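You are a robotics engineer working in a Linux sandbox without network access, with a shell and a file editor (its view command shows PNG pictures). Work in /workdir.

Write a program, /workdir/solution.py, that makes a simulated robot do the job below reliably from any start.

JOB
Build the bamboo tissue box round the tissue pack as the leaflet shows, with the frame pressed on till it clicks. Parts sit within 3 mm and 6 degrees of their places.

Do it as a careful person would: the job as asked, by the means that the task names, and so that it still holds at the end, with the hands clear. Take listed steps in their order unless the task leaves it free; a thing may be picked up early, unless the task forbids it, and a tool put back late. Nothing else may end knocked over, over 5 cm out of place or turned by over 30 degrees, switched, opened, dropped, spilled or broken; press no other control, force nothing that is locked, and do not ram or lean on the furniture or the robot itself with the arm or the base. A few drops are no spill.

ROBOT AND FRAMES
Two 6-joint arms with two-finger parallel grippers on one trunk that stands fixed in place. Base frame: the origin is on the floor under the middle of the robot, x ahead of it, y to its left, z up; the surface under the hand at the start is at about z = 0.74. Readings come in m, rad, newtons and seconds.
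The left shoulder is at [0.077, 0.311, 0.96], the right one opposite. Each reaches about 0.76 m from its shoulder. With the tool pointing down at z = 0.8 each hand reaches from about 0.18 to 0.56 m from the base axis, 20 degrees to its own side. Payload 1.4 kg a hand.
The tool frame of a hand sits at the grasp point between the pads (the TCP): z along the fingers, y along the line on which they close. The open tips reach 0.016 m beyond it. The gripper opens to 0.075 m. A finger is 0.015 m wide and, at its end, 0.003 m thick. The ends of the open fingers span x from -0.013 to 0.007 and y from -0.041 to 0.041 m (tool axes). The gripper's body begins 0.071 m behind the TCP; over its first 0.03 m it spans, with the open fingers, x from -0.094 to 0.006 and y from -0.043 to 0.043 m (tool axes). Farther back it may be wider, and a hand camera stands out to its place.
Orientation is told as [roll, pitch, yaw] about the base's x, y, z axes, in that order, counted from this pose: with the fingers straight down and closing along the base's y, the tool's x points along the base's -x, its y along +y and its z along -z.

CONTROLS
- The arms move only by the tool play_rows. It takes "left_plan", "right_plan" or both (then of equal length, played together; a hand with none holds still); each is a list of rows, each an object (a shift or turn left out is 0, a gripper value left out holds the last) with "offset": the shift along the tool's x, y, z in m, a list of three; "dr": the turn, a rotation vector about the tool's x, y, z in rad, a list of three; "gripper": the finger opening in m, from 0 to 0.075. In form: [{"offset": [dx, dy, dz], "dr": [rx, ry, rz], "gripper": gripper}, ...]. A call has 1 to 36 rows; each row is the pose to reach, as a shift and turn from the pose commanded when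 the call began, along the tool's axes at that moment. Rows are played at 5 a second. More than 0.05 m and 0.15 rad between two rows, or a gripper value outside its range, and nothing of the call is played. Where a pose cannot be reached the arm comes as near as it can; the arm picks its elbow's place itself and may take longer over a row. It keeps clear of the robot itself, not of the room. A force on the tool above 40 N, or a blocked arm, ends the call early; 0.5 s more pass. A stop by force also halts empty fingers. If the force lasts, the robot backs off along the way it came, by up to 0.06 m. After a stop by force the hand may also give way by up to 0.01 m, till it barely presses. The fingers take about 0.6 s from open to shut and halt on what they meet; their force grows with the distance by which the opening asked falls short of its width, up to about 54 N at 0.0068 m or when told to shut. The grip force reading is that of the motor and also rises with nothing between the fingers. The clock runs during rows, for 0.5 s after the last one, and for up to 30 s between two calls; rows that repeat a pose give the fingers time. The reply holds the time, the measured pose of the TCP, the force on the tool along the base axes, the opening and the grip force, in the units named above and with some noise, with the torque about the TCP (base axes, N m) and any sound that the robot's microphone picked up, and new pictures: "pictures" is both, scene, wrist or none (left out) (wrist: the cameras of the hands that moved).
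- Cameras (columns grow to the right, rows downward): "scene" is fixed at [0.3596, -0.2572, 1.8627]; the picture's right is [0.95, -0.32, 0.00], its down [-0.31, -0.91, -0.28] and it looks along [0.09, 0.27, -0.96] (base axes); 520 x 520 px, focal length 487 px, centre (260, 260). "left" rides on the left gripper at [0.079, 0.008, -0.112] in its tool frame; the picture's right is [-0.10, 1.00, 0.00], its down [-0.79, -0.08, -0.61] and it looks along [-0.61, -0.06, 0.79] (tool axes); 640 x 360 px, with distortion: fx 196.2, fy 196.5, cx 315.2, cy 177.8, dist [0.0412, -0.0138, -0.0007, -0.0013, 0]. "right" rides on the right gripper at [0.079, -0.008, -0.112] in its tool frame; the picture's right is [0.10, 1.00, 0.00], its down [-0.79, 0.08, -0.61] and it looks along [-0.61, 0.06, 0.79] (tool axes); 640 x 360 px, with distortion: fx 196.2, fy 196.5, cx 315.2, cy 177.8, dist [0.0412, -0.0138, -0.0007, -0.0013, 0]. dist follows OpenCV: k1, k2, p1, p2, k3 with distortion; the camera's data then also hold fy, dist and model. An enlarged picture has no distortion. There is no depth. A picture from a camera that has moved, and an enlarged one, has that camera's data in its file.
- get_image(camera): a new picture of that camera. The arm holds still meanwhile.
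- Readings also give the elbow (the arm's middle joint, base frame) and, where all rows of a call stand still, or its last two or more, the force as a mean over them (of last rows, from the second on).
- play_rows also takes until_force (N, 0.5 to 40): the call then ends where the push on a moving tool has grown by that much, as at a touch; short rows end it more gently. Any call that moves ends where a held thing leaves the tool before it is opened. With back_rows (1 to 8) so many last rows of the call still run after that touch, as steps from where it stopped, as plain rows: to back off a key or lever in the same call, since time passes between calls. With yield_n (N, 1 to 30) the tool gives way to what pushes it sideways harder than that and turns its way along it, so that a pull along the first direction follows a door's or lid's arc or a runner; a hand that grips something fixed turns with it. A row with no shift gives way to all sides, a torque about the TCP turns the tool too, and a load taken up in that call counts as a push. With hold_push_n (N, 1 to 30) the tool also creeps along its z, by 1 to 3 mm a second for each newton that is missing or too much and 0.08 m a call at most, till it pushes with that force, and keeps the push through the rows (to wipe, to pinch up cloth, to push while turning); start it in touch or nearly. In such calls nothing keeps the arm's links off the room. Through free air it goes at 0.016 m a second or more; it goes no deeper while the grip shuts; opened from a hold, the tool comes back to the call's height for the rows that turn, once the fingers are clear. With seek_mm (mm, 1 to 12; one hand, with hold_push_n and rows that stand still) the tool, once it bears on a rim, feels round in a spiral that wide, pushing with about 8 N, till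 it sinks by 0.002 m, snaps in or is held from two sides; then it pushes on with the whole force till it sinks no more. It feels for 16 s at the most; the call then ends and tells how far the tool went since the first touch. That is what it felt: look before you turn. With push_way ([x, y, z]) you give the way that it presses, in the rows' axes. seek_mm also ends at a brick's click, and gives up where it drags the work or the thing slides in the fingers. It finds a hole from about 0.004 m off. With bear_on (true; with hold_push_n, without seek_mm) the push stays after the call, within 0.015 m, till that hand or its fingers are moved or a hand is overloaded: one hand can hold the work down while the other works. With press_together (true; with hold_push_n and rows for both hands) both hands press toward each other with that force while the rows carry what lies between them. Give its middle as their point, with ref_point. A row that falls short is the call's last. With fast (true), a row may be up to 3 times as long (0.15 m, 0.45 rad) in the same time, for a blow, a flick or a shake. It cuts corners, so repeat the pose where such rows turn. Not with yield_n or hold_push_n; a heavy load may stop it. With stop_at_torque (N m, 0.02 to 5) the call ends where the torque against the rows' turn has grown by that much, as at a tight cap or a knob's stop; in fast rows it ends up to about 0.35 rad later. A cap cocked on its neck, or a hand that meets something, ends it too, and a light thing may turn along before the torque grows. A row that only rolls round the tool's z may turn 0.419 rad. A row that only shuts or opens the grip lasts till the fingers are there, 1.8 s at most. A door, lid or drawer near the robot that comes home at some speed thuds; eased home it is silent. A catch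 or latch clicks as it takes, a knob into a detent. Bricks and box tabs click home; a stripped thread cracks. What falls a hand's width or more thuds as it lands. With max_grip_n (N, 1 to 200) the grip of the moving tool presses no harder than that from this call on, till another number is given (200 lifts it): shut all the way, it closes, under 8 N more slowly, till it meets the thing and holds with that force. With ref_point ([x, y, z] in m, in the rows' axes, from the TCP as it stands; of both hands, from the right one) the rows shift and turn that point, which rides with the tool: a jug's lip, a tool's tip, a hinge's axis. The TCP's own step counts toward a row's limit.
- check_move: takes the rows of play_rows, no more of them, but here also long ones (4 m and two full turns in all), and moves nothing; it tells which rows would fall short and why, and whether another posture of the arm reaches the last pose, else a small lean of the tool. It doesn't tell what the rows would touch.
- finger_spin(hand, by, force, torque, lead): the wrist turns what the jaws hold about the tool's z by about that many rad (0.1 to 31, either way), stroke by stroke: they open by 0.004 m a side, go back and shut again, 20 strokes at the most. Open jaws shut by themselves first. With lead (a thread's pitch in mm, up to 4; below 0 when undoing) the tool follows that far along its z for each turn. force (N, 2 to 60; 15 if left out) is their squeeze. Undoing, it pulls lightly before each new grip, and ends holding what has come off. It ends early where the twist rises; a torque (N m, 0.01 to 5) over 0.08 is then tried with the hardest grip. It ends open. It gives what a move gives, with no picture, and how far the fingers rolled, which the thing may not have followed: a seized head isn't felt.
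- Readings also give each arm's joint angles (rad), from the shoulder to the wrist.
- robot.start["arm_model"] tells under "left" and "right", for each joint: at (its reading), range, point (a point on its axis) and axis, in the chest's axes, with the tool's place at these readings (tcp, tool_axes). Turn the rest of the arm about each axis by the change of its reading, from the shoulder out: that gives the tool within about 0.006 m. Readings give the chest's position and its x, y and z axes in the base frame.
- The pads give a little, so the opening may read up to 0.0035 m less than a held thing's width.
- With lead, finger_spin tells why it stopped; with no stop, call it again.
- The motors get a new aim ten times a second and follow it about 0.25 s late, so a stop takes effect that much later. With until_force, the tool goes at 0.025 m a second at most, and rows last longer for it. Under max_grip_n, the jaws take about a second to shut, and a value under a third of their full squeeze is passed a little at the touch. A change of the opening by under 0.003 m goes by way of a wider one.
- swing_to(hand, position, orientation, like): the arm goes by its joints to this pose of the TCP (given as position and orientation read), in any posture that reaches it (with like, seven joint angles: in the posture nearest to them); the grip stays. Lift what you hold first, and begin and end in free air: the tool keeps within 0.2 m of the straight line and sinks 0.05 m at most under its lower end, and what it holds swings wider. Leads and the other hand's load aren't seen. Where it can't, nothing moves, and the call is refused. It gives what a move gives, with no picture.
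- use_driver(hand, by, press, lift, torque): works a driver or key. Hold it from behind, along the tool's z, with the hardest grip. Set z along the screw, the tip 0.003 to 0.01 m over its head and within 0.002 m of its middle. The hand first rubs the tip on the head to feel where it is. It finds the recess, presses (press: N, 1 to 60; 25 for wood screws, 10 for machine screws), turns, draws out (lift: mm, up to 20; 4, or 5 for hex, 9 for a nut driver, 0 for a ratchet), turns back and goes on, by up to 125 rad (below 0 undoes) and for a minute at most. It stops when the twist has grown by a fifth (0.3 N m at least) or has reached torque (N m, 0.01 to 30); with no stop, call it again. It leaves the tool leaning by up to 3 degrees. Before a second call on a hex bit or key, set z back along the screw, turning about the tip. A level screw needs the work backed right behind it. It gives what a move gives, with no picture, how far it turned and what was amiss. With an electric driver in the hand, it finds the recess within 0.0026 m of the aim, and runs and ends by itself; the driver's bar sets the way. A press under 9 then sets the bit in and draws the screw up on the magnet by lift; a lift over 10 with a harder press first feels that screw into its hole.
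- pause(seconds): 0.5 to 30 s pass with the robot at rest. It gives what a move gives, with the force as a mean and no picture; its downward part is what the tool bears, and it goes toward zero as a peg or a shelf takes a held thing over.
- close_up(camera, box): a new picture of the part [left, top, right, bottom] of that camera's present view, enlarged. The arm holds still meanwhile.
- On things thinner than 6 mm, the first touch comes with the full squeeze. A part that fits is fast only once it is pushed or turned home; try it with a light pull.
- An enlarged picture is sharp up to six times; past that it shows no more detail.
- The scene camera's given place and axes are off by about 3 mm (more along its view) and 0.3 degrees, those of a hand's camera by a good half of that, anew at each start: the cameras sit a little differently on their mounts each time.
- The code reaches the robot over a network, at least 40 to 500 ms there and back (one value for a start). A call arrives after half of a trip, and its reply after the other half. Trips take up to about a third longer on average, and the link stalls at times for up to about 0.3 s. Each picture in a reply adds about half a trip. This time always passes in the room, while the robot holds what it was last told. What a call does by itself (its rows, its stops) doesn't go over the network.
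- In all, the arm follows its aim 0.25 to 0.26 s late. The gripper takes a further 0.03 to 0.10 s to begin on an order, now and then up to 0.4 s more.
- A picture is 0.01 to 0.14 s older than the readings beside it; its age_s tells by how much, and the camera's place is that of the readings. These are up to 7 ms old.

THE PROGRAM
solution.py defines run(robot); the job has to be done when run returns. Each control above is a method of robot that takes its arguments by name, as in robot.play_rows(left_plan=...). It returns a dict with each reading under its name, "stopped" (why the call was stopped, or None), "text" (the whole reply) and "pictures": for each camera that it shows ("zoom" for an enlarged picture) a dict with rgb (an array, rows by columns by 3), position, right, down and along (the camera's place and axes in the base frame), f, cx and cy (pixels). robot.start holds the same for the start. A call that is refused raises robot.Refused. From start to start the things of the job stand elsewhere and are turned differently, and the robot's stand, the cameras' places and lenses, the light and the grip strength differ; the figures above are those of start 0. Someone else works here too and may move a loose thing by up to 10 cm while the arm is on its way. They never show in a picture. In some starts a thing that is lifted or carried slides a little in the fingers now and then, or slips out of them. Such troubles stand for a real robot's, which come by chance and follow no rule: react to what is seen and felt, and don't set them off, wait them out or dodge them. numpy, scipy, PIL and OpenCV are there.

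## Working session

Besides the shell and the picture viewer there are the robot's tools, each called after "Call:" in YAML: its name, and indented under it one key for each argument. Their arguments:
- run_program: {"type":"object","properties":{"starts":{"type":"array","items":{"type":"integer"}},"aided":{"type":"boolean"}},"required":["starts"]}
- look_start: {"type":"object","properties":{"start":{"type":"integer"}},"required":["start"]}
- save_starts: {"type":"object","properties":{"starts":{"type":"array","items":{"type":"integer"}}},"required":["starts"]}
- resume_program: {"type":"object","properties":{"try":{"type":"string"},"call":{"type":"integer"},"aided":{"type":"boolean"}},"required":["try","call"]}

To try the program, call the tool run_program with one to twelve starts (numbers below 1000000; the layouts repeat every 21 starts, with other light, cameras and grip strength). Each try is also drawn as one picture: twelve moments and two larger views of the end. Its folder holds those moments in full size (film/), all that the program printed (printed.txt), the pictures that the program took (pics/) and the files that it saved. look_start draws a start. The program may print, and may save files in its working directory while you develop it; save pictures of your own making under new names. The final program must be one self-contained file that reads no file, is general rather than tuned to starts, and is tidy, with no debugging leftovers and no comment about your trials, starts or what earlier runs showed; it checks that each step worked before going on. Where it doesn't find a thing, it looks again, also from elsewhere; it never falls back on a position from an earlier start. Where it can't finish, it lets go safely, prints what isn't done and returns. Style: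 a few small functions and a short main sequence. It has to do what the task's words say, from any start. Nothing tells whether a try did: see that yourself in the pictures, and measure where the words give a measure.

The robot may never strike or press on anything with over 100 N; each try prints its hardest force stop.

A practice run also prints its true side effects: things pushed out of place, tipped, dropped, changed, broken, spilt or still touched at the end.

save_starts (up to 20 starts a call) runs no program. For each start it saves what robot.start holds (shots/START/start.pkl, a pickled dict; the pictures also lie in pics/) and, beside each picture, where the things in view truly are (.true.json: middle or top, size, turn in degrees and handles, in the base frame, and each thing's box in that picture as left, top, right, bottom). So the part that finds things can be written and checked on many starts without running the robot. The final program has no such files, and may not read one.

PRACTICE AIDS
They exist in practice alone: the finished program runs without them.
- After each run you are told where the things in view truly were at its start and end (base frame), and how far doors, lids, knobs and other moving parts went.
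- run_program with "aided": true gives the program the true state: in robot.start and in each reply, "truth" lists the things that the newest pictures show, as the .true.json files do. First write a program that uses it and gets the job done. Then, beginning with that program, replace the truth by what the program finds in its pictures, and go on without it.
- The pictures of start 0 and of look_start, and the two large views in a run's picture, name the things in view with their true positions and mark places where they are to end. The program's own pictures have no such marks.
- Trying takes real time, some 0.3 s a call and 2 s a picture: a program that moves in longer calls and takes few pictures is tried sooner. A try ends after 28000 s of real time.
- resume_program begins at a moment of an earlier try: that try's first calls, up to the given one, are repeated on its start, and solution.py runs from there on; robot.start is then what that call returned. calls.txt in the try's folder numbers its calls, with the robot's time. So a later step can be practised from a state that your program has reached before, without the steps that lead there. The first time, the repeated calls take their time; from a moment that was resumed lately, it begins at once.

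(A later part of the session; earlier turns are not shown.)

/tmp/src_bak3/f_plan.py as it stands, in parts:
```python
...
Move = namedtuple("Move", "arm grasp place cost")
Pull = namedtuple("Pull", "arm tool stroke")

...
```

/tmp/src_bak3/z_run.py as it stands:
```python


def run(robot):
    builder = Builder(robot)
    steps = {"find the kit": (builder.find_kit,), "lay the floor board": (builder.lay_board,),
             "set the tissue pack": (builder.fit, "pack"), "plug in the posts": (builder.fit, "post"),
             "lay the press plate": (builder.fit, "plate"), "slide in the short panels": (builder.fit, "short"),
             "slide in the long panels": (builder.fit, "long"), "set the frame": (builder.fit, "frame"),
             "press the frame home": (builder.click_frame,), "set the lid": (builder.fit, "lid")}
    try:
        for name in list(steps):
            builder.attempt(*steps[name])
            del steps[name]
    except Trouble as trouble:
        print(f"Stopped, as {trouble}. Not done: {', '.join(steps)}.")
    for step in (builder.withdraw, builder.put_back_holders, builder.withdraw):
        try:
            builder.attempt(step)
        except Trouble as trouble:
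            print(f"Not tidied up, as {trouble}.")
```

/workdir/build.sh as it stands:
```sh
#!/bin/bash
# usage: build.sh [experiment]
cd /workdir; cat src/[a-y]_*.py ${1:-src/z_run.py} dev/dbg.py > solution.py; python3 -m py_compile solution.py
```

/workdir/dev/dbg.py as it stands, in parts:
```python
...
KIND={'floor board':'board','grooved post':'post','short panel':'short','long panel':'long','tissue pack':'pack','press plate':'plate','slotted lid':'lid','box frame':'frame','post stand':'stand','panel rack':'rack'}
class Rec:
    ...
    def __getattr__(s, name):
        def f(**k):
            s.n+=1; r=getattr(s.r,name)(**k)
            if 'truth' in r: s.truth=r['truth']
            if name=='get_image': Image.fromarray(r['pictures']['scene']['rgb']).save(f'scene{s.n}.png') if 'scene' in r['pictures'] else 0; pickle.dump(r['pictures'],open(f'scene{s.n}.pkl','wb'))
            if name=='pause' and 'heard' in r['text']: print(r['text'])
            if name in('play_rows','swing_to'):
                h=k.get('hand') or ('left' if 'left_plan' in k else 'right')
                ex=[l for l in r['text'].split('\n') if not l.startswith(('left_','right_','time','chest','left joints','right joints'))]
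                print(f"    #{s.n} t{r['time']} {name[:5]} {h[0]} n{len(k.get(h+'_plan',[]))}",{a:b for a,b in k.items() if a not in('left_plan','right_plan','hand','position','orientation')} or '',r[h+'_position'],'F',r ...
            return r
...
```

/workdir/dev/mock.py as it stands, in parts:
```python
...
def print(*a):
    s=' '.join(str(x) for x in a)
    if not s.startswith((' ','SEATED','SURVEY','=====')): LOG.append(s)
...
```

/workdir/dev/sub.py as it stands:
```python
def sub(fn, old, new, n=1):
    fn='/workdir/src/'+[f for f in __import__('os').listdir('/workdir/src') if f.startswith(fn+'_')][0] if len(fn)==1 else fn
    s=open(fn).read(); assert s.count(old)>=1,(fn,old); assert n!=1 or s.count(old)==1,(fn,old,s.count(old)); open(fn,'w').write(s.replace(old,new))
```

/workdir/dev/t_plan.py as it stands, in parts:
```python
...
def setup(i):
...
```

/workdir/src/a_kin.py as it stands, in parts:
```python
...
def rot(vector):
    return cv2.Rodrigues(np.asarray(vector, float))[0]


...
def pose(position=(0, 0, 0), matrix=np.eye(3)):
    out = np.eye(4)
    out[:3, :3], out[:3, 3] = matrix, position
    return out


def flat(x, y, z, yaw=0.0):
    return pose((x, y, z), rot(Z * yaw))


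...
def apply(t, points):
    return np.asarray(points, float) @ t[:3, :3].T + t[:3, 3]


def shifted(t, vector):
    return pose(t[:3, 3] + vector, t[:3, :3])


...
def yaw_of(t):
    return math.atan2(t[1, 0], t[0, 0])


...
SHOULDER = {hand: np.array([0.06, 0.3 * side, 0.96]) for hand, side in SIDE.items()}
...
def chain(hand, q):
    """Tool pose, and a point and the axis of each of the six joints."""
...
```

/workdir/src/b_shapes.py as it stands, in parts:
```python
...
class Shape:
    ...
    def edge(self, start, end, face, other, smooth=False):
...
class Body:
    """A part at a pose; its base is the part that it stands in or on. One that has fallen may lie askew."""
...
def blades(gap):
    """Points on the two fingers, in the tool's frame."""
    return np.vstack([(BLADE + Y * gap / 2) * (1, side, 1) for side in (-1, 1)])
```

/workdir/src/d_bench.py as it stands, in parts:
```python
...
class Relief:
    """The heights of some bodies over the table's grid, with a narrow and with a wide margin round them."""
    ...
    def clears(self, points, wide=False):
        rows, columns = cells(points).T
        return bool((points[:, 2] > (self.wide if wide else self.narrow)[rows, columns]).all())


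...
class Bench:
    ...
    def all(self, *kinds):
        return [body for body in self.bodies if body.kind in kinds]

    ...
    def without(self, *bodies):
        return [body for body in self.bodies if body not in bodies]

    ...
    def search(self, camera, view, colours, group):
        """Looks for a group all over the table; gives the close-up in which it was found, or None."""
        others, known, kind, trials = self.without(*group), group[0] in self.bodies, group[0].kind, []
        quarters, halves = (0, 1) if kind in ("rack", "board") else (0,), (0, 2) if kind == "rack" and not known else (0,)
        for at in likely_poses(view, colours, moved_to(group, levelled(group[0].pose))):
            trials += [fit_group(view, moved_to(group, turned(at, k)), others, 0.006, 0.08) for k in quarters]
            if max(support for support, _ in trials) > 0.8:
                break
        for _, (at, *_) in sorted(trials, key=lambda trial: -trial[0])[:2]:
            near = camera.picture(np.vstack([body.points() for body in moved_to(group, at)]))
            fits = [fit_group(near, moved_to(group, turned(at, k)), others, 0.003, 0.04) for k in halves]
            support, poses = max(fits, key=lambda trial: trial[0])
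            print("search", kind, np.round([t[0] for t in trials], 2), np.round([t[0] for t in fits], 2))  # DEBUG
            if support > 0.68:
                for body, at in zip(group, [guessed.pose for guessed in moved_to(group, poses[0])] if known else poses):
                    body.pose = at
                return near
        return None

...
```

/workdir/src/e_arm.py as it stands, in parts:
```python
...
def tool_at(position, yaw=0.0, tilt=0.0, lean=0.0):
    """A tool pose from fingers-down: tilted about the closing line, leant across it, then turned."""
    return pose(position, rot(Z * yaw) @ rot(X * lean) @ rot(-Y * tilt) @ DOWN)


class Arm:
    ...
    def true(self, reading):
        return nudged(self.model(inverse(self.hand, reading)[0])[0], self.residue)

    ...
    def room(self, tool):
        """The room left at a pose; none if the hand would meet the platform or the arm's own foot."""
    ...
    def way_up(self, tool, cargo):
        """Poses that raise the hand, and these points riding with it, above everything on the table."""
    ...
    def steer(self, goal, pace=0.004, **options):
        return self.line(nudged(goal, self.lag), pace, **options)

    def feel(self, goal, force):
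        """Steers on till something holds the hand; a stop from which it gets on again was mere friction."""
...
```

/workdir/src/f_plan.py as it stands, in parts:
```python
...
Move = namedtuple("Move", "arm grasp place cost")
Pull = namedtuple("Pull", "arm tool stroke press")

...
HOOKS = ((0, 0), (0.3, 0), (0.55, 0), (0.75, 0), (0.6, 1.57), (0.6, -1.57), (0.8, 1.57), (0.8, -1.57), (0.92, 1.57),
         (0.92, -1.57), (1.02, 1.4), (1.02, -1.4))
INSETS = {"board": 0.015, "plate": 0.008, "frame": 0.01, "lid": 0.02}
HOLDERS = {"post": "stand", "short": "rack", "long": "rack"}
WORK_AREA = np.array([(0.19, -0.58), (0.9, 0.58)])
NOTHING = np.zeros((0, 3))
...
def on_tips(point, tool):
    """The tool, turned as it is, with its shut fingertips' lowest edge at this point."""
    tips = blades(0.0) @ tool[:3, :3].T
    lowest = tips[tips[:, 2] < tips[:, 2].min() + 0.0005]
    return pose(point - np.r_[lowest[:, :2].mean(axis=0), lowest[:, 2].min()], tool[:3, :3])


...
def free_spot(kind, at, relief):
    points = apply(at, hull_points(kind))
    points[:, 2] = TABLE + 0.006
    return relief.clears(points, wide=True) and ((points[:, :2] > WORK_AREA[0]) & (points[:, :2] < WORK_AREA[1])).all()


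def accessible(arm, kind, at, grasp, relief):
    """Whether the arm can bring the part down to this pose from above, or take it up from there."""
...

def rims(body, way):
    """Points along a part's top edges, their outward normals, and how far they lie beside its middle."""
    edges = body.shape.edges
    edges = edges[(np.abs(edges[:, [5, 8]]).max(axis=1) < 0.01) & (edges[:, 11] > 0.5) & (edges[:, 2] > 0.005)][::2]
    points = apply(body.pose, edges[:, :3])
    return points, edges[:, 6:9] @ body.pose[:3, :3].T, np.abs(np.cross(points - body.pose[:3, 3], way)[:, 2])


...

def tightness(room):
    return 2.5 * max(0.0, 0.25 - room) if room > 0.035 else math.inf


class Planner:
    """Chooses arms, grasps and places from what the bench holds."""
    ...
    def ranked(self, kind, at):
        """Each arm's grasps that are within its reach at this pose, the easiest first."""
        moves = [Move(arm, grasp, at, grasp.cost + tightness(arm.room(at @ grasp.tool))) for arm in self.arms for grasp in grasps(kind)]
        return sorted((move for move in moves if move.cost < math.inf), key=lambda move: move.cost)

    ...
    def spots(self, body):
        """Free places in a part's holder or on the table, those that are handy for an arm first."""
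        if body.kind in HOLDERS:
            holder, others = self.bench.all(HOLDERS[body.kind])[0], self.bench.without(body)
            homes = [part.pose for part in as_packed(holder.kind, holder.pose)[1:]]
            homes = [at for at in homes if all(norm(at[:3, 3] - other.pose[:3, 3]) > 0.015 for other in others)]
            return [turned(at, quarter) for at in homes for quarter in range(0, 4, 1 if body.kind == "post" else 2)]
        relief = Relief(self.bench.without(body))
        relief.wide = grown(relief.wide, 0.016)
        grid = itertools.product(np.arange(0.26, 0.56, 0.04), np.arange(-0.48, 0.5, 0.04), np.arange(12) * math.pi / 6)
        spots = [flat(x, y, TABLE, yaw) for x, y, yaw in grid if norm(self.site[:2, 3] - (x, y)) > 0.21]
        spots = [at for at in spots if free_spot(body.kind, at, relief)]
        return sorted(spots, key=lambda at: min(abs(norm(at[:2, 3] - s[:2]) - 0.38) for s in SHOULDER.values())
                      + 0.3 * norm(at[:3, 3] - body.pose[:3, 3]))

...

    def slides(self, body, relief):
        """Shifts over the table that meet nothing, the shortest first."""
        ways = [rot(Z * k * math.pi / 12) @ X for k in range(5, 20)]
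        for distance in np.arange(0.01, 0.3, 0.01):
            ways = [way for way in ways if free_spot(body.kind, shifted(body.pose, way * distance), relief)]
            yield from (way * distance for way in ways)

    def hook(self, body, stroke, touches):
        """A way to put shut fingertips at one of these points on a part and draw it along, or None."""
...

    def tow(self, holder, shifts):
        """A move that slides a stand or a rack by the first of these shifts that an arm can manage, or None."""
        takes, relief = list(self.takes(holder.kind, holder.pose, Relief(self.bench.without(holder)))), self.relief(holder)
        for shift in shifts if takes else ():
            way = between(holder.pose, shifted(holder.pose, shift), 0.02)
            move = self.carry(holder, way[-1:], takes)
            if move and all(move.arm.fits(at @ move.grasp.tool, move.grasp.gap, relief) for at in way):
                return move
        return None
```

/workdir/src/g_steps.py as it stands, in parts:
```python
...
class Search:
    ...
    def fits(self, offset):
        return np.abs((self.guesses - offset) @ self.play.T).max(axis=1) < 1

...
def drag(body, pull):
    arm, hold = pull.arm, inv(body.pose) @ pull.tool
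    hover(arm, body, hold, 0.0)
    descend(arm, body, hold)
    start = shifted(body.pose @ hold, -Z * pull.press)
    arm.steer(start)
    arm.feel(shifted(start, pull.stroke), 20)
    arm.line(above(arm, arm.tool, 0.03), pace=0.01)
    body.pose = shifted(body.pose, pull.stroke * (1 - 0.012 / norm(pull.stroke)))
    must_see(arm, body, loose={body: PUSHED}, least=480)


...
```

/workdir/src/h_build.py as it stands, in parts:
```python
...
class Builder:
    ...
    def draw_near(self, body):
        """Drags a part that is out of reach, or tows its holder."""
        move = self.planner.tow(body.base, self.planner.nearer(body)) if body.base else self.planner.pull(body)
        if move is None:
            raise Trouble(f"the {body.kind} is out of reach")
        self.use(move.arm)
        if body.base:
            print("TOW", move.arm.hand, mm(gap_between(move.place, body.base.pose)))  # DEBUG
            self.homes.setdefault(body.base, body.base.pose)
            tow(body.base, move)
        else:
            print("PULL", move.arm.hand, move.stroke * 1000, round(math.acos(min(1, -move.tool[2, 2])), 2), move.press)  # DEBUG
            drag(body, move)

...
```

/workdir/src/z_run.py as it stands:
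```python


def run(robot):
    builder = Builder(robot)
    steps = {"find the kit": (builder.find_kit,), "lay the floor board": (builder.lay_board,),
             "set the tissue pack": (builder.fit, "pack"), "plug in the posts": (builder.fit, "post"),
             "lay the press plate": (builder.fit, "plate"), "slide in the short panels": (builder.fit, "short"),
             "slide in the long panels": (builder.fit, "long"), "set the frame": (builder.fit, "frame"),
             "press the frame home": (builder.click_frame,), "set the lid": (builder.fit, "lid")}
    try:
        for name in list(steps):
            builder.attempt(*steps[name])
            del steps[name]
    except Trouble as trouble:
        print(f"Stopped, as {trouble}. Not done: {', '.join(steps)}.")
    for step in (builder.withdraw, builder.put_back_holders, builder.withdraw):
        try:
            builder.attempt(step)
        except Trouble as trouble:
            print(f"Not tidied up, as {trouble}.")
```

```bash
cd /workdir; for s in 28 23 36 26 21 33; do echo "## $s"; grep -E "^search rack|^PULL|^PLAN|^CLEAR|until_force': 20|   at |TROUBLE|Error|board.*inhand" runs/018_start$s/out.txt | sed 's/  */ /g' | cut -c1-190 ; done; cat /tmp/m1.txt /tmp/m2.txt | cut -c1-700
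```

```text
## 28
search rack [0.41 0.35 0.84 0.4 ] [0.98 0.83]
PLAN board ('left', 0.0, array([ 0. , 0. , 31.6]), 0.0) None
 at [-0.4 -0.4 -0.5 -0.1 0.1 0. ] board 0
 look013 l tool [-0.8 1.3 0.4 0. 0. 0.1] | board 0.93/204 [-0.2 0.1 -0.4 -0. -0. -0.1] || inhand true [ 0.1 1.2 22.1] est [ 0.1 0.1 20.6] tilt 0
 look014 l tool [ 0.4 -0.6 0.7 -0.1 -0.2 -0.1] | board 0.90/204 [-0.3 -0. -0.4 -0.1 -0. -0.2] || inhand true [-0.5 1.4 20.9] est [ 0.1 0.2 20.5] tilt 0
PULL lid [0.76 0.09] [-0.04 0.04 0. ] ('left', 0.8)
TROUBLE the lid has been moved
PULL plate [0.72 0.33] [-0.04 0.04 0. ] ('left', 0.75)
TROUBLE the plate has been moved
PULL frame [ 0.76 -0.17] [-0.04 0.04 0. ] None
## 23
search rack [0.44 0.36 0.92 0.38] [0.98 0.89]
PLAN board ('right', 0.04, array([-1.79, 0. , 32.58]), 0.2) None
 at [ 0.1 0.2 -0.3 0.1 0.1 0.1] board 0
 look013 r tool [-0.6 0.2 0.2 -0.1 0.2 -0. ] | board 0.96/202 [-0.2 0.1 -0.3 0. 0. -0.1] || inhand true [ 2.6 -0.7 22.5] est [ 2.6 0.1 21.5] tilt 0
TROUBLE the board slipped out
PLAN board ('right', 0.04, array([-1.79, 0. , 32.58]), 0.2) None
 at [ 0.5 0.5 0.4 -0. 0. -0.1] board 0
 look016 r tool [-0.7 0.1 0. -0.1 0.1 -0. ] | board 0.96/203 [-0.6 0.2 0.1 0.2 0.1 0.1] || inhand true [ 3.1 -0.7 22.3] est [ 3.4 0. 21.7] tilt 0
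 look017 r tool [0. 0. 0. 0. 0. 0.] | board 0.97/203 [-0.5 -0.4 0.2 -0. 0.3 0.1] || inhand true [ 3.2 -2.5 22.5] est [ 3.3 0. 21.7] tilt 1
PULL lid [0.76 0.07] [-0.04 0.04 0. ] None
PULL plate [0.71 0.25] [-0.04 0.04 0. ] None
PULL frame [ 0.58 -0.44] [-0.05 0.03 0. ] ('right', 0.0)
 at [ 0.7 -0.2 0.6 0. 0.2 -0.1] frame 0
 #100 t241.8 play_ r n17 {'until_force': 20} [0.4798, -0.3867, 0.7662] F [4.4, -3.8, 11.5] gap 0.0 41.8 
## 36
search rack [0.37 0.33 0.94 0.5 ] [0.96 0.88]
CLEAR plate [0.42 0.2 ]
 at [-0.5 -0.4 0.6 0.1 0. -0. ] plate 0
PLAN board ('right', 0.04, array([-1.79, 0. , 32.58]), 0.2) None
 at [ 1.1 -1.5 0.3 -0.1 -0. -0.2] board 0
 look018 r tool [-0.1 0.3 0.1 0.1 0. -0.2] | board 0.96/204 [-0. -0. 0.3 -0. 0. 0.2] || inhand true [10.2 -1.9 20.7] est [ 3. -0. 21.5] tilt 0
 look019 r tool [ 0.1 0.1 0.3 -0. -0.1 0. ] | board 0.97/204 [-0. -0. 0.3 -0. 0. 0.2] || inhand true [ 8.4 0.5 21. ] est [ 3. 0. 21.5] tilt 0
PULL lid [0.76 0.18] [-0.04 0.04 0. ] ('left', 0.8)
 at [ 0.7 0.3 -0.1 0. -0. -0.1] lid 0
 #109 t286.2 play_ l n17 {'until_force': 20} [0.6873, 0.252, 0.7413] F [4.3, -1.4, -1.3] gap 0.0 40.8 
## 26
search rack [0.4 0.37 0.37 0.89] [0.8 0.99]
PLAN board ('left', 0.0, array([ 0. , 0. , 31.6]), 0.0) None
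 at [-0.4 -0.4 -0.1 -0.1 0.1 0.1] board 0
 look013 l tool [-0.6 0. 0.2 0. 0.1 -0. ] | board 0.97/169 [-0.3 -0.5 -0. 0. -0.2 -0.1] || inhand true [-2.3 6.6 21.9] est [-0.2 0. 20.5] tilt 0
 look014 l tool [-2.2 1.2 2.1 -0. 0.1 -0.1] | board 0.96/169 [-0.5 -0.4 -0. -0. -0.1 -0.1] || inhand true [-1.8 4.1 23.3] est [-0.2 0. 20.5] tilt 1
PULL lid [0.67 0.16] [-0.06 0.02 0. ] ('left', 0.55)
 at [-0.3 0.1 -0.3 0. 0.3 -0. ] lid 0
 #83 t239.0 play_ l n17 {'until_force': 20} [0.5747, 0.189, 0.7599] F [2.5, -0.9, -0.4] gap 0.0 39.9 
PULL frame [ 0.55 -0.29] [-0.05 0.03 0. ] ('right', 0.0)
 at [ 0.2 -0.7 0.1 0. -0.1 -0. ] frame 0
 #97 t276.5 play_ r n17 {'until_force': 20} [0.4188, -0.2136, 0.7611] F [3.0, 0.1, -0.9] gap 0.0001 43.9 
## 21
search rack [0.47 0.31 0.41 0.88] [0.81 0.98]
PLAN board ('left', 0.16, array([-3.5, 0. , 32.9]), 0.4) None
 at [ 0.7 -0.6 1. 0.1 0.3 -0.1] board 0
 look013 l tool [-0.4 2. -0.4 0.1 0.2 -0.1] | board 0.82/208 [ 1.2 -0.6 0.1 0.1 0.2 -0. ] || inhand true [11.1 -3.3 20.3] est [ 4.7 0. 22.1] tilt 1
TROUBLE the board slipped out
PLAN board ('left', 0.16, array([-3.5, 0. , 32.9]), 0.4) None
 at [ 0.4 0.5 0.8 -0.1 -0.1 0.1] board 0
 look016 l tool [-0.5 1. -0.3 0.1 0.3 -0.3] | board 0.83/208 [ 0.7 -0.2 0.2 0.2 0.1 -0.2] || inhand true [11.5 -2.7 20.9] est [ 5. 0. 22.5] tilt 1
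 look017 l tool [-1.5 -2.1 2. -0.6 -0.4 -0.2] | board 0.82/209 [-0.3 -0.2 0.4 0.1 0.2 -0.2] || inhand true [ 8.7 3.3 22.7] est [ 5.9 0. 21.8] tilt 1
PULL lid [ 0.77 -0.11] [-0.04 0.04 0. ] None
PULL plate [0.56 0.34] [-0.04 0.04 0. ] ('left', 0.0)
 at [0.6 0.5 1.5 0.2 0.2 0.1] plate 0
 #104 t262.7 play_ l n17 {'until_force': 20} [0.4925, 0.399, 0.7654] F [4.5, -2.5, 11.0] gap 0.0001 41.7 
PULL frame [ 0.57 -0.37] [-0.05 0.03 0. ] ('right', 0.0)
 at [ 0.6 1.4 -0.5 0.3 0. 0.4] frame 0
 #118 t294.7 play_ r n17 {'until_force': 20} [0.4746, -0.3095, 0.7658] F [6.1, -3.2, 15.3] gap 0.0001 34.2 
## 33
search rack [0.48 0.35 0.39 0.82] [0.76 0.97]
PLAN board ('left', 0.0, array([ 0. , 0. , 31.6]), 0.0) None
 at [ 0.5 -0.6 -0.1 0. -0.1 -0. ] board 0
 look015 l tool [-0.2 -0.2 -0.4 -0.1 0.1 -0. ] | board 0.96/205 [-0.1 0.2 -0. -0.1 -0.1 -0.1] || inhand true [-3.3 -2.7 20.6] est [ 0.7 0.1 20.6] tilt 0
 look016 l tool [-0.4 0.4 0.1 0.1 -0. -0.1] | board 0.92/205 [-0.2 0. 0. 0. -0.1 -0.1] || inhand true [ 0.9 -5.1 20.8] est [ 0.7 0.2 20.6] tilt 0
PULL lid [0.62 0.02] [-0.05 0.03 0. ] ('left', 0.55)
 at [ 0.3 -0. -0.5 0.1 -0.1 -0.1] lid 0
 #87 t226.6 play_ l n17 {'until_force': 20} [0.5404, 0.0557, 0.7766] F [4.0, -1.5, -0.7] gap 0.0 40.0 
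PULL frame [ 0.61 -0.36] [-0.06 0. 0. ] ('right', 0.3)
 at [0.3 0.6 0. 0.2 0.1 0.1] frame 0
 #102 t260.1 play_ r n17 {'until_force': 20} [0.4997, -0.3626, 0.764] F [1.9, -0.2, -0.2] gap 0.0 43.1 
## 0 robot 772s cpu 54s: pack-- | PULL left [-89.   0.   0.] 0.92 0.0 | pack (L0.8, 0.8) (L0.8, 0.8) | lid-- | PULL right [-44.5   -77.076   0.   ] 0.92 0.0 | lid (R1.59, 0.8) (R1.59, 0.8)
## 1 robot 867s cpu 120s: board (L0.95, 0.8) (L0.89, 0.8) | pack-- | PULL right [-85.967  23.035   0.   ] 1.02 0.0 | pack-- | PULL right [-84.   0.   0.] 0.6 0.0 | pack (R1.37, 0.8) (R1.1, 0.8) | plate (L1.34, 0.8) (L1.15, 0.8) | lid (L1.14, 0.8) (L1.14, 0.8)
## 2 robot 803s cpu 296s: pack (R1.11, 0.95) (R0.77, 0.8) | plate-- | PULL left [-42.     72.746   0.   ] 0.75 0.0 | plate-- | PULL left [-55.154  55.154   0.   ] 0.55 0.0 | plate-- | PULL left [-46.364  12.423   0.   ] 0.55 0.0 | lid-- | PULL left [-75.   0.   0.] 0.8 0.007 | lid (L1.45, 0.8) (L1.45, 0.8)
## 3 robot 751s cpu 53s: pack-- | PULL left [-65.683  17.6     0.   ] 0.55 0.0 | long- (R0.61, 0.4) | lid-- | PULL right [-59.397  59.397   0.   ] 0.92 0.0
## 4 robot 795s cpu 58s: plate-- | PULL left [-55.154 -55.154   0.   ] 0.75 0.0 | plate (L1.0, 0.8) (L1.0, 0.8) | long (R0.67, 0.8)- | long- (R1.31, 0.95) | lid (L0.99, 0.7) (L1.74, 0.55)
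## 5 robot 825s cpu 43s: pack (L0.62, 0.4)- | short (R0.56, 0.4)- | long- (L1.84, 0.95) | long-- | TOW right [-100.    0.    0.    0.    0.    0.] | lid (L0.99, 0.7) (L0.99, 0.7) | TOW back right [100.  -0.   0.   0.   0.   0.]
## 6 robot 695s cpu 28s: pack- (R1.27, 0.95) | lid (R0.54, 0.7)-
## 7 robot 896s cpu 148s: pack (L1.94, 0.95) (L1.55, 0.95) | plate-- | PULL left [-84.   0.   0.] 0.75 0.0 | plate-- | PULL left [-65.683  17.6     0.   ] 0.55 0.0 | long (R1.37, 0.7) (R0.65, 0.4) | frame-- | PULL right [-54.   0.   0.] 0.6 0.0 | frame (R0.91, 0.7) (R0.91, 0.7) | lid-- | PULL left [-81.138  21.741   0.   ] 0.92 0.0 | lid (L0.91, 0.8) (L0.91, 0.8)
## 8 robot 856s cpu 51s: CLEAR plate [ 0.38 -0.2 ] | board-- | PULL left [-77.076 -44.5     0.   ] 0.92 0.0 | board- (L1.61, 0.95) | long (R0.7, 0.55) (R0.5, 0.7) | lid-- | PULL right [-42.    -72.746   0.   ] 0.8 0.0 | lid (R0.8, 0.8) (R0.8, 0.8)
## 9 robot 766s cpu 78s: pack-- | PULL left [-44.5   -77.076   0.   ] 0.8 0.0 | pack-- | PULL left [-39.   -67.55   0.  ] 0.75 0.0 | pack-- | PULL left [-74.   0.   0.] 0.75 0.0 | long- (R1.11, 0.8)
## 10 robot 730s cpu 37s: pack-- | PULL left [-27.046   7.247   0.   ] 0.55 0.0 | long- (R0.65, 0.4)
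## 11 robot 803s cpu 53s: plate-- | PULL left [-84.   0.   0.] 0.75 0.0 | plate (L0.61, 0.2)- | long (L2.11, 0.95) (L1.59, 0.95) | long-- | TOW right [-80.   0.   0.   0.   0.   0.] | long (R0.59, 0.55)- | TOW back right [80. -0.  0.  0.  0.  0.]
## 12 robot 753s cpu 44s: long (R0.6, 0.4)- | long-- | TOW right [-48.  13.   0.   0.   0.   0.] | lid (L0.99, 0.7) (R1.14, 0.8) | TOW back right [ 48. -13.   0.   0.   0.   0.]
## 13 robot 771s cpu 223s: post- (L0.16, 0.4) | plate-- | PULL left [-72.746  42.      0.   ] 0.8 0.0 | plate-- | PULL left [-72.746  42.      0.   ] 0.75 0.0 | plate (L0.63, 0.2)- | lid (L1.14, 0.8) (L1.14, 0.8)
## 14 robot 806s cpu 62s: short (L0.67, 0.8)- | long (L1.03, 0.95) (L0.9, 0.95) | long (L1.67, 0.95) (L1.22, 0.95) | lid (L0.8, 0.55) (L0.8, 0.55)
## 15 robot 816s cpu 74s: CLEAR plate [0.42 0.2 ] | pack (R1.55, 0.95) (R0.98, 0.95) | post- (L0.3, 0.55) | lid-- | PULL left [-59.397  59.397   0.   ] 0.8 0.0 | lid (L1.12, 0.7) (L1.12, 0.7)
## 16 robot 787s cpu 55s: plate (L0.76, 0.8) (L0.76, 0.8) | long- (R1.19, 0.95) | lid-- | PULL left [-64.952  37.5     0.   ] 0.8 0.007 | lid (L1.54, 0.8) (L1.54, 0.8)
## 17 robot 731s cpu 28s: board (L0.93, 0.8) (L1.19, 0.8) | plate (L0.52, 0.7)- | lid (L1.16, 0.8) (L1.16, 0.8)
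## 18 robot 740s cpu 25s: plate (L0.69, 0.7)- | long- (R0.65, 0.4) | lid (L0.99, 0.7) (L0.99, 0.7)
## 19 robot 731s cpu 29s: board (L0.61, 0.7)- | long- (R1.18, 0.95) | lid (L0.8, 0.55) (L0.8, 0.55)
```

```bash
cd /workdir; grep -A5 "^PULL" runs/018_start28/out.txt | sed 's/  */ /g' | cut -c1-200; grep -B7 -A3 "slipped" runs/018_start2[13]/out.txt | sed -e 's/  */ /g' -e 's/runs.018_//' | cut -c1-250; grep "look" runs/018_start28/out.txt | head -10 | sed 's/  */ /g' | cut -c1-150
```

```text
PULL lid [0.76 0.09] [-0.04 0.04 0. ] ('left', 0.8)
 #72 t192.6 play_ l n4 [0.3024, 0.0145, 0.8872] F [-0.2, -0.6, -1.0] gap 0.0748 0.1 
 #73 t200.7 play_ l n36 [0.6951, 0.1183, 0.8934] F [-8.2, 2.6, 0.1] gap 0.0 41.8 
 #74 t202.0 play_ l n3 [0.7054, 0.1229, 0.8968] F [2.3, -0.9, -0.1] gap 0.0 41.6 
 #75 t202.8 swing l n0 [0.7043, 0.1239, 0.8955] F [-4.9, 1.2, -1.4] gap 0.0 41.6 
 look016 l tool [-6. 2.4 -3.8 0.3 0.6 -0.1] | lid 0.96/93 [ 1.5 -0.4 0. 0. -0. -0.2]
--
PULL plate [0.72 0.33] [-0.04 0.04 0. ] ('left', 0.75)
 #81 t224.0 play_ l n29 [0.6842, 0.3643, 0.8772] F [3.1, 0.8, 0.1] gap 0.0 41.1 
 look017 l tool [-4.8 -2.1 -1.2 -0.4 0.4 -0.1] | plate 0.98/133 [ 2.4 1.4 0. -0. -0. -0.3]
TROUBLE the plate has been moved
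 #84 t232.2 play_ l n28 [0.0459, 0.5548, 0.9739] F [0.1, -0.6, -1.4] gap 0.0 42.0 
still frame 0.93 [ 0.6 -1.2 0. 0. 0. 0.1]
--
PULL frame [ 0.76 -0.17] [-0.04 0.04 0. ] None
real 412 cpu 68
start21/out.txt- at [ 0.7 -0.6 1. 0.1 0.3 -0.1] board 0
start21/out.txt- #62 t174.3 play_ l n1 {'max_grip_n': 200} [0.5337, 0.0514, 0.7705] F [0.1, 0.7, 1.1] gap 0.0711 54.2 
start21/out.txt- #63 t175.4 play_ l n2 [0.5317, 0.0533, 0.7747] F [1.7, -0.6, -1.4] gap 0.0711 53.6 
start21/out.txt- wide board 0.82 0.83 6.0 [-1.3 0. 0.5 0. 0.2 0. ]
start21/out.txt- look013 l tool [-0.4 2. -0.4 0.1 0.2 -0.1] | board 0.82/208 [ 1.2 -0.6 0.1 0.1 0.2 -0. ] || inhand true [11.1 -3.3 20.3] est [ 4.7 0. 22.1] tilt 1
start21/out.txt- #66 t180.2 play_ l n35 [0.5142, 0.042, 0.9145] F [-6.7, 2.3, -1.8] gap 0.0 37.0 ['stopped in row 9 (left hand): the held thing left the tool; the commanded pose is now the measured one']
start21/out.txt- #67 t181.5 play_ l n1 [0.5139, 0.0419, 0.9133] F [2.2, -0.9, 0.1] gap 0.0749 0.0 
start21/out.txt:TROUBLE the board slipped out
start21/out.txt- #68 t189.4 play_ l n36 [0.0184, 0.573, 0.9713] F [-0.5, 0.8, 0.7] gap 0.0749 0.0 
start21/out.txt- #69 t190.3 swing l n0 [0.019, 0.5717, 0.9728] F [0.8, 1.2, 0.7] gap 0.0749 0.0 
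start21/out.txt-still frame 0.95 [ 0.3 -1. 0. -0. -0. -0. ]
--
start23/out.txt- at [ 0.1 0.2 -0.3 0.1 0.1 0.1] board 0
start23/out.txt- #60 t162.3 play_ r n1 {'max_grip_n': 200} [0.4721, -0.0508, 0.7749] F [0.5, 2.3, 2.6] gap 0.0708 59.2 
start23/out.txt- #61 t163.3 play_ r n2 [0.4711, -0.0519, 0.7785] F [1.0, 0.4, -2.7] gap 0.0708 58.6 
start23/out.txt- wide board 0.96 0.96 0.3 [ 0.3 0.1 0.2 -0. 0. 0.1]
start23/out.txt- look013 r tool [-0.6 0.2 0.2 -0.1 0.2 -0. ] | board 0.96/202 [-0.2 0.1 -0.3 0. 0. -0.1] || inhand true [ 2.6 -0.7 22.5] est [ 2.6 0.1 21.5] tilt 0
start23/out.txt- #64 t168.4 play_ r n25 [0.4556, -0.0414, 0.918] F [-3.1, -2.4, -0.7] gap 0.0 45.3 ['stopped in row 9 (right hand): the held thing left the tool; the commanded pose is now the measured one']
start23/out.txt- #65 t169.6 play_ r n1 [0.4547, -0.041, 0.9176] F [-2.0, -1.7, -1.1] gap 0.0749 0.0 
start23/out.txt:TROUBLE the board slipped out
start23/out.txt- #66 t176.7 play_ r n32 [-0.0016, -0.5744, 0.976] F [0.3, -2.1, 0.7] gap 0.0749 0.0 
start23/out.txt- #67 t177.5 swing r n0 [0.0009, -0.5752, 0.9752] F [-0.9, 1.2, -1.2] gap 0.0749 0.0 
start23/out.txt-still frame 0.96 [-0.5 -0.7 0. -0. -0. -0.1]
 look001 l tool [-1.6 -2.3 1. 0.3 -5.9 -0.4] | stand 0.95/56 [ 0.3 -0.6 -0. -0. 0. -0.1]
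 look002 l tool [ 0.3 -6.8 -9. -0.3 -0.1 0.2] | board 0.97/105 [ 0.5 -0. 0. -0. 0. -0.1]
 look003 l tool [-2.7 0.2 3.3 -0.3 0.1 -0.3] | stand 0.96/58 [ 0.6 -0.2 0. -0. 0. 0.3]
 look004 l tool [ 0.3 -0.1 0.7 -0.1 -0.3 0. ] | board 0.88/91 [ 0.3 -1. 0. 0. 0. 0. ]
 look005 l tool [-1.4 0.6 -2.3 0.1 0.1 -0. ] | stand 0.73/72 [-0.5 -0.1 -0. 0. -0. 0.1]
 look006 r tool [ 5.5 0.3 -0.1 -1.3 -2.5 3.3] | board 0.96/117 [ 0.2 0.7 0. 0. -0. 0. ]
 look007 r tool [-0.1 -1. 0.2 -0.1 0.1 -0.1] | rack 0.92/99 [-0.3 0. 0. -0. -0. -0.1]
 look008 r tool [-2.6 0.8 -2.8 -1. -0.7 0.2] | board 0.88/85 [0.5 0.3 0. 0. 0. 0.1]
 look009 r tool [-0.4 0.9 -1.3 0.3 0.3 -0. ] | rack 0.97/64 [ 0.7 -0.1 0. 0. -0. 0. ]
 look010 r tool [ 1.3 -1.4 0.7 -0.2 -0.1 -0.2] | board 0.88/104 [-0.1 0.2 0. 0. 0. 0.1]
```

```bash
cd /workdir; export OMP_NUM_THREADS=1 OPENBLAS_NUM_THREADS=1; cat > dev/t_far.py <<'E'
__name__='x'
exec(open('dev/t_plan.py').read())
# margin (mm) by which a far thing could lie farther out and still be hooked, per hook option
TOUCHES=(behind_edges,)
ALL=[(0.75,0),(0.85,0),(0.8,1.57),(0.8,-1.57),(0.92,1.57),(0.92,-1.57),(1.02,1.4),(1.02,-1.4),(1.02,1.2),(1.02,-1.2),(1.1,1.3),(1.1,-1.3),(1.16,1.3),(1.16,-1.3)]
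for i in map(int,sys.argv[1:]):
    b,arms=setup(i); P=Planner(b,arms)
    b.bodies=[x for x in b.bodies if x.kind in('lid','rack','stand')]
    x=b.all('lid')[0]; p0=x.pose.copy()
    d0=min(norm(p0[:2,3]-s[:2]) for s in SHOULDER.values())
    s=f'{i} lid {p0[:2,3]} yaw {math.degrees(yaw_of(p0)):.0f} d {d0:.3f}: '
    for h in ALL:
        HOOKS=[h]; best=None
        for d in range(-20,60,4):
            x.pose=shifted(p0,X*d/1000)
            if any(P.hook(x,rot(Z*k*math.pi/12)@X*0.04,behind_edges) for k in range(7,18)): best=d
            elif d>=0: break
        s+=f'{h[0]},{h[1]}:{best} '
    print(s,flush=True)
E
(timeout 560 python3 dev/t_far.py 7 0 > /tmp/f1.txt 2>&1 &) ; timeout 560 python3 dev/t_far.py 2 16 > /tmp/f2.txt 2>&1; sleep 20; cat /tmp/f1.txt /tmp/f2.txt
```

```text
7 lid [0.755 0.088] yaw -57 d 0.727: 0.75,0:None 0.85,0:None 0.8,1.57:-20 0.8,-1.57:-12 0.92,1.57:12 0.92,-1.57:4 1.02,1.4:16 1.02,-1.4:20 1.02,1.2:16 1.02,-1.2:16 1.1,1.3:24 1.1,-1.3:20 1.16,1.3:12 1.16,-1.3:0 
0 lid [ 0.758 -0.108] yaw 142 d 0.724: 0.75,0:None 0.85,0:None 0.8,1.57:-8 0.8,-1.57:-12 0.92,1.57:12 0.92,-1.57:8 1.02,1.4:20 1.02,-1.4:20 1.02,1.2:16 1.02,-1.2:16 1.1,1.3:28 1.1,-1.3:20 1.16,1.3:0 1.16,-1.3:8 
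2 lid [0.759 0.066] yaw -88 d 0.737: 0.75,0:None 0.85,0:None 0.8,1.57:4 0.8,-1.57:-4 0.92,1.57:24 0.92,-1.57:16 1.02,1.4:32 1.02,-1.4:24 1.02,1.2:28 1.02,-1.2:20 1.1,1.3:40 1.1,-1.3:28 1.16,1.3:44 1.16,-1.3:36 
16 lid [0.76  0.052] yaw 97 d 0.743: 0.75,0:None 0.85,0:None 0.8,1.57:-8 0.8,-1.57:-12 0.92,1.57:12 0.92,-1.57:4 1.02,1.4:20 1.02,-1.4:12 1.02,1.2:16 1.02,-1.2:12 1.1,1.3:28 1.1,-1.3:20 1.16,1.3:36 1.16,-1.3:24 
```

```bash
cd /workdir; python3 - <<'E'
exec(open('dev/sub.py').read())
s=open('src/f_plan.py').read()
a=s.index('def rims(body, way):'); b=s.index('def tightness(room):')
s=s[:a]+'''def catches(body, way):
    """Points behind those top edges of a part by which it can be drawn this way, each with its distance from the edge."""
    edges = body.shape.edges
    edges = edges[(np.abs(edges[:, [5, 8]]).max(axis=1) < 0.01) & (edges[:, 11] > 0.5) & (edges[:, 2] > 0.005)][::2]
    points, normals = apply(body.pose, edges[:, :3]), edges[:, 6:9] @ body.pose[:3, :3].T
    askew = np.abs(np.cross(points - body.pose[:3, 3], way)[:, 2]) / 0.03 + 8 * (1 + normals @ way)
    return [(points[k] + normals[k] * back - Z * depth, back) for k in np.argsort(askew)[:(askew < 1.3).sum()]
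            for back, depth in ((0.008, 0.006), (0.014, 0.006), (0.019, 0.005))]


def distance(point):
    """How far a point lies from the nearer shoulder."""
    return min(norm(point[:2] - shoulder[:2]) for shoulder in SHOULDER.values())


'''+s[b:]
a=s.index('    def slides(self, body, relief):'); b=s.index('    def tow(self, holder, shifts):')
s=s[:a]+'''    def slides(self, body):
        """Shifts over the table that meet nothing and bring a thing nearer to an arm."""
        relief, middle = self.relief(body), body.pose[:3, 3]
        for way in (rot(Z * k * math.pi / 12) @ X for k in range(5, 20)):
            shifts = (way * length for length in np.arange(0.015, 0.25, 0.015))
            shifts = itertools.takewhile(lambda shift: free_spot(body.kind, shifted(body.pose, shift), relief), shifts)
            yield from (shift for shift in shifts if distance(middle) - distance(middle + shift) > 0.2 * norm(shift))

    def nearer(self, body):
        """Shifts of a part, or of its holder, that bring it within reach, short ones to easy grasps first."""
        group = self.bench.group(body.base or body)
        options = [(shift, self.ranked(body.kind, shifted(body.pose, shift))[:8]) for shift in self.slides(group[0])]
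        for shift, moves in sorted((pair for pair in options if pair[1]), key=lambda pair: pair[1][0].cost + 5 * norm(pair[0])):
            relief = Relief(self.bench.without(*group) + [Body(b.kind, shifted(b.pose, shift)) for b in group if b is not body])
            if any(accessible(move.arm, body.kind, move.place, move.grasp, relief) for move in moves):
                yield shift

    def hook(self, body, stroke):
        """A way to catch an edge of a part with shut fingertips and draw it along, or None."""
        everything, others, points = Relief(self.bench.bodies), self.relief(body), catches(body, stroke / norm(stroke))
        for (pitch, roll), arm, (point, back) in itertools.product(HOOKS, self.arms, points):
            out = body.pose[:3, 3] - SHOULDER[arm.hand]
            tool = on_tips(point, tool_at((0, 0, 0), math.atan2(out[1], out[0]), pitch) @ flat(0, 0, 0, roll))
            whole = stroke * (1 + back / norm(stroke))
            path = [shifted(tool, whole * share) for share in np.linspace(0, 1, 6)]
            if (all(arm.room(t) > 0.03 for t in path) and everything.clears(apply(tool, blades(0.0)))
                    and all(arm.fits(t, 0.0, others) for t in path) and arm.way_up(tool, NOTHING)):
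                return Pull(arm, tool, whole)
        return None

    def pull(self, body):
        """The first stroke toward where a part can be grasped, else any stroke that brings it nearer, or None."""
        middle = body.pose[:3, 3]
        short = sorted((shift for shift in self.slides(body) if norm(shift) < 0.05), key=lambda shift: distance(middle + shift))
        shifts = itertools.chain(itertools.islice(self.nearer(body), 20), short)
        return next(filter(None, (self.hook(body, shift * min(1.0, 0.08 / norm(shift))) for shift in shifts)), None)

'''+s[b:]
open('src/f_plan.py','w').write(s)
sub('f','''"arm tool stroke press")''','''"arm tool stroke")''')
sub('f','''INSETS = {"board": 0.015, "plate": 0.008, "frame": 0.01, "lid": 0.02}
''','')
sub('f','''(1.02, 1.4), (1.02, -1.4))''','''(1.02, 1.4), (1.02, -1.4), (1.1, 1.3), (1.1, -1.3))''')
sub('f','''min(abs(norm(at[:2, 3] - s[:2]) - 0.38) for s in SHOULDER.values())
                      + 0.3 * norm(at[:3, 3] - body.pose[:3, 3]))''','''abs(distance(at[:3, 3]) - 0.38) + 0.3 * norm(at[:3, 3] - body.pose[:3, 3]))''')
sub('g','''    start = shifted(body.pose @ hold, -Z * pull.press)
    arm.steer(start)
    arm.feel(shifted(start, pull.stroke), 20)
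''','''    arm.feel(shifted(body.pose @ hold, pull.stroke), 20)
''')
sub('h',''', 2), move.press)  # DEBUG''',''', 2))  # DEBUG''')
E
export OMP_NUM_THREADS=1 OPENBLAS_NUM_THREADS=1
(timeout 560 python3 dev/mock.py 0 1 2 3 4 5 7 8 > /tmp/m1.txt 2>&1 &) ; timeout 560 python3 dev/mock.py 9 10 11 12 13 15 16 > /tmp/m2.txt 2>&1; sleep 45;  cat /tmp/m1.txt /tmp/m2.txt | sed 's/  */ /g'| cut -c1-500
```

```text
## 0 robot 736s cpu 39s: pack-- | PULL left [-99. 0. 0.] 0.92 | pack (L0.64, 0.8)- | lid-- | PULL right [-49.5 -85.737 0. ] 0.92 | lid (R1.45, 0.8) (R1.45, 0.8)
## 1 robot 871s cpu 52s: board (L0.95, 0.8) (L0.89, 0.8) | pack-- | PULL right [-95.627 25.623 0. ] 1.02 | pack-- | PULL right [-94. 0. 0.] 0.6 | pack- (R1.12, 0.4) | plate (L1.34, 0.8) (L1.15, 0.8) | lid (L1.14, 0.8) (L1.14, 0.8)
## 2 robot 395s cpu 24s: pack (R1.11, 0.95) (R0.77, 0.8) | plate-- | PULL left [-51.095 29.5 0. ] 0.75 | plate-- | TROUBLE the plate is out of reach | plate-- | TROUBLE the plate is out of reach | plate-- | TROUBLE the plate is out of reach | plate-- | TROUBLE the plate is out of reach | Stopped, as the plate is out of reach. Not done: lay the press plate, slide in the short panels, slide in the long panels, set the frame, press the frame home, set the lid.
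## 3 robot 752s cpu 38s: pack-- | PULL left [-83. 0. 0.] 0.55 | long- (R0.61, 0.4) | lid-- | PULL right [-81.406 47. 0. ] 0.92
## 4 robot 789s cpu 35s: plate-- | PULL left [-90.797 24.329 0. ] 0.75 | plate (L1.1, 0.8) (L0.88, 0.4) | long (R0.67, 0.8)- | long- (R1.31, 0.95) | lid (L0.99, 0.7) (L1.74, 0.55)
## 5 robot 827s cpu 37s: pack (L0.62, 0.4)- | short (R0.56, 0.4)- | long- (L1.84, 0.95) | long-- | TOW right [-101. -27. 0. 0. 0. 0.] | lid (L0.99, 0.7) (L0.99, 0.7) | TOW back right [101. 27. 0. 0. 0. 0.]
## 7 robot 828s cpu 66s: pack (L1.94, 0.95) (L1.55, 0.95) | plate-- | PULL left [-94. 0. 0.] 0.75 | plate-- | PULL left [-80.172 21.482 0. ] 0.55 | long (R1.37, 0.7) (R0.65, 0.4) | frame-- | PULL right [-74. 0. 0.] 0.6 | frame (R0.69, 0.7)- | lid-- | PULL left [-85.737 49.5 0. ] 1.02 | lid (L0.67, 0.8)-
## 9 robot 765s cpu 40s: pack-- | PULL left [-49.5 -85.737 0. ] 0.8 | pack-- | PULL left [-47. -81.406 0. ] 0.75 | pack-- | PULL left [-71.479 19.153 0. ] 0.75 | long- (R1.11, 0.8)
## 10 robot 730s cpu 29s: pack-- | PULL left [-38. 0. 0.] 0.55 | long- (R0.65, 0.4)
## 11 robot 803s cpu 44s: plate-- | PULL left [-94. 0. 0.] 0.75 | long (L2.11, 0.95) (L1.59, 0.95) | long-- | TOW right [-87. -23. 0. 0. 0. 0.] | TOW back right [87. 23. 0. 0. 0. 0.]
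## 12 robot 754s cpu 28s: long (R0.6, 0.4)- | long-- | TOW right [-60. 0. 0. 0. 0. 0.] | lid (L0.99, 0.7) (R1.14, 0.8) | TOW back right [60. 0. 0. 0. 0. 0.]
## 13 robot 770s cpu 51s: post- (L0.16, 0.4) | plate-- | PULL left [-81.406 47. 0. ] 0.8 | plate-- | PULL left [-76.21 44. 0. ] 0.55 | lid (L1.14, 0.8) (L1.14, 0.8)
## 15 robot 815s cpu 35s: CLEAR plate [0.42 0.2 ] | pack (R1.55, 0.95) (R0.98, 0.95) | post- (L0.3, 0.55) | lid-- | PULL left [-66.468 66.468 0. ] 0.8 | lid (L0.99, 0.7) (L0.99, 0.7)
## 16 robot 787s cpu 31s: plate (L0.76, 0.8) (L0.76, 0.8) | long- (R1.19, 0.95) | lid-- | PULL left [-85.737 49.5 0. ] 1.1 | lid (L1.14, 0.8) (L1.14, 0.8)
```

```bash
cd /workdir; python3 - <<'E'
exec(open('dev/sub.py').read())
sub('f','''        """Shifts over the table that meet nothing and bring a thing nearer to an arm."""
        relief, middle = self.relief(body), body.pose[:3, 3]
''','''        """Shifts over the table, toward the robot or sideways, that meet nothing."""
        relief = self.relief(body)
''')
sub('f','''            shifts = itertools.takewhile(lambda shift: free_spot(body.kind, shifted(body.pose, shift), relief), shifts)
            yield from (shift for shift in shifts if distance(middle) - distance(middle + shift) > 0.2 * norm(shift))
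''','''            yield from itertools.takewhile(lambda shift: free_spot(body.kind, shifted(body.pose, shift), relief), shifts)
''')
sub('f','''        short = sorted((shift for shift in self.slides(body) if norm(shift) < 0.05), key=lambda shift: distance(middle + shift))
''','''        short = [shift for shift in self.slides(body) if norm(shift) < 0.07 and distance(middle + shift) < distance(middle) - 0.005]
        short.sort(key=lambda shift: distance(middle + shift))
''')
E
export OMP_NUM_THREADS=1 OPENBLAS_NUM_THREADS=1
timeout 200 python3 dev/mock.py 2 | sed 's/  */ /g'| cut -c1-600;  ./build.sh; (SEED=1 timeout 3000 python3 dev/mock.py 0 1 2 3 4 5 6 7 8 9 10 11 12 13 14 15 16 17 18 19 > /tmp/m1.txt 2>&1 &)
```

```text
## 2 robot 801s cpu 51s: pack (R1.11, 0.95) (R0.77, 0.8) | plate-- | PULL left [-52.326 52.326 0. ] 0.75 | plate-- | PULL left [-17.6 65.683 0. ] 0.55 | plate-- | PULL left [-76.21 44. 0. ] 0.55 | lid-- | PULL left [-99. 0. 0.] 1.1 | lid (L1.14, 0.8) (L1.14, 0.8)
```

```bash
cd /workdir; python3 - <<'E'
exec(open('dev/sub.py').read())
sub('dev/dbg.py','''            if name=='pause' and''','''            if name=='get_image' and s.truth and s.n>30: print('TRUTH',' '.join(f"{KIND[t['name']]}{np.array(t['centre'])*1000//1}y{t['yaw']}t{t['tilt']}".replace('.','') for t in s.truth if t['name'] in KIND))
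            if name=='pause' and''')
E
./build.sh; python3 - <<'E'
import json
print(json.load(open('/workdir/shots/0/pics/000_scene.true.json'))['things'][1])
E
```

```text
{'name': 'grooved post', 'centre': [0.408, 0.348, 0.794], 'size': [0.02, 0.02, 0.093], 'yaw': -77.0, 'tilt': 0, 'foot_top_z': [0.748, 0.841], 'box': [193, 138, 208, 163]}
```

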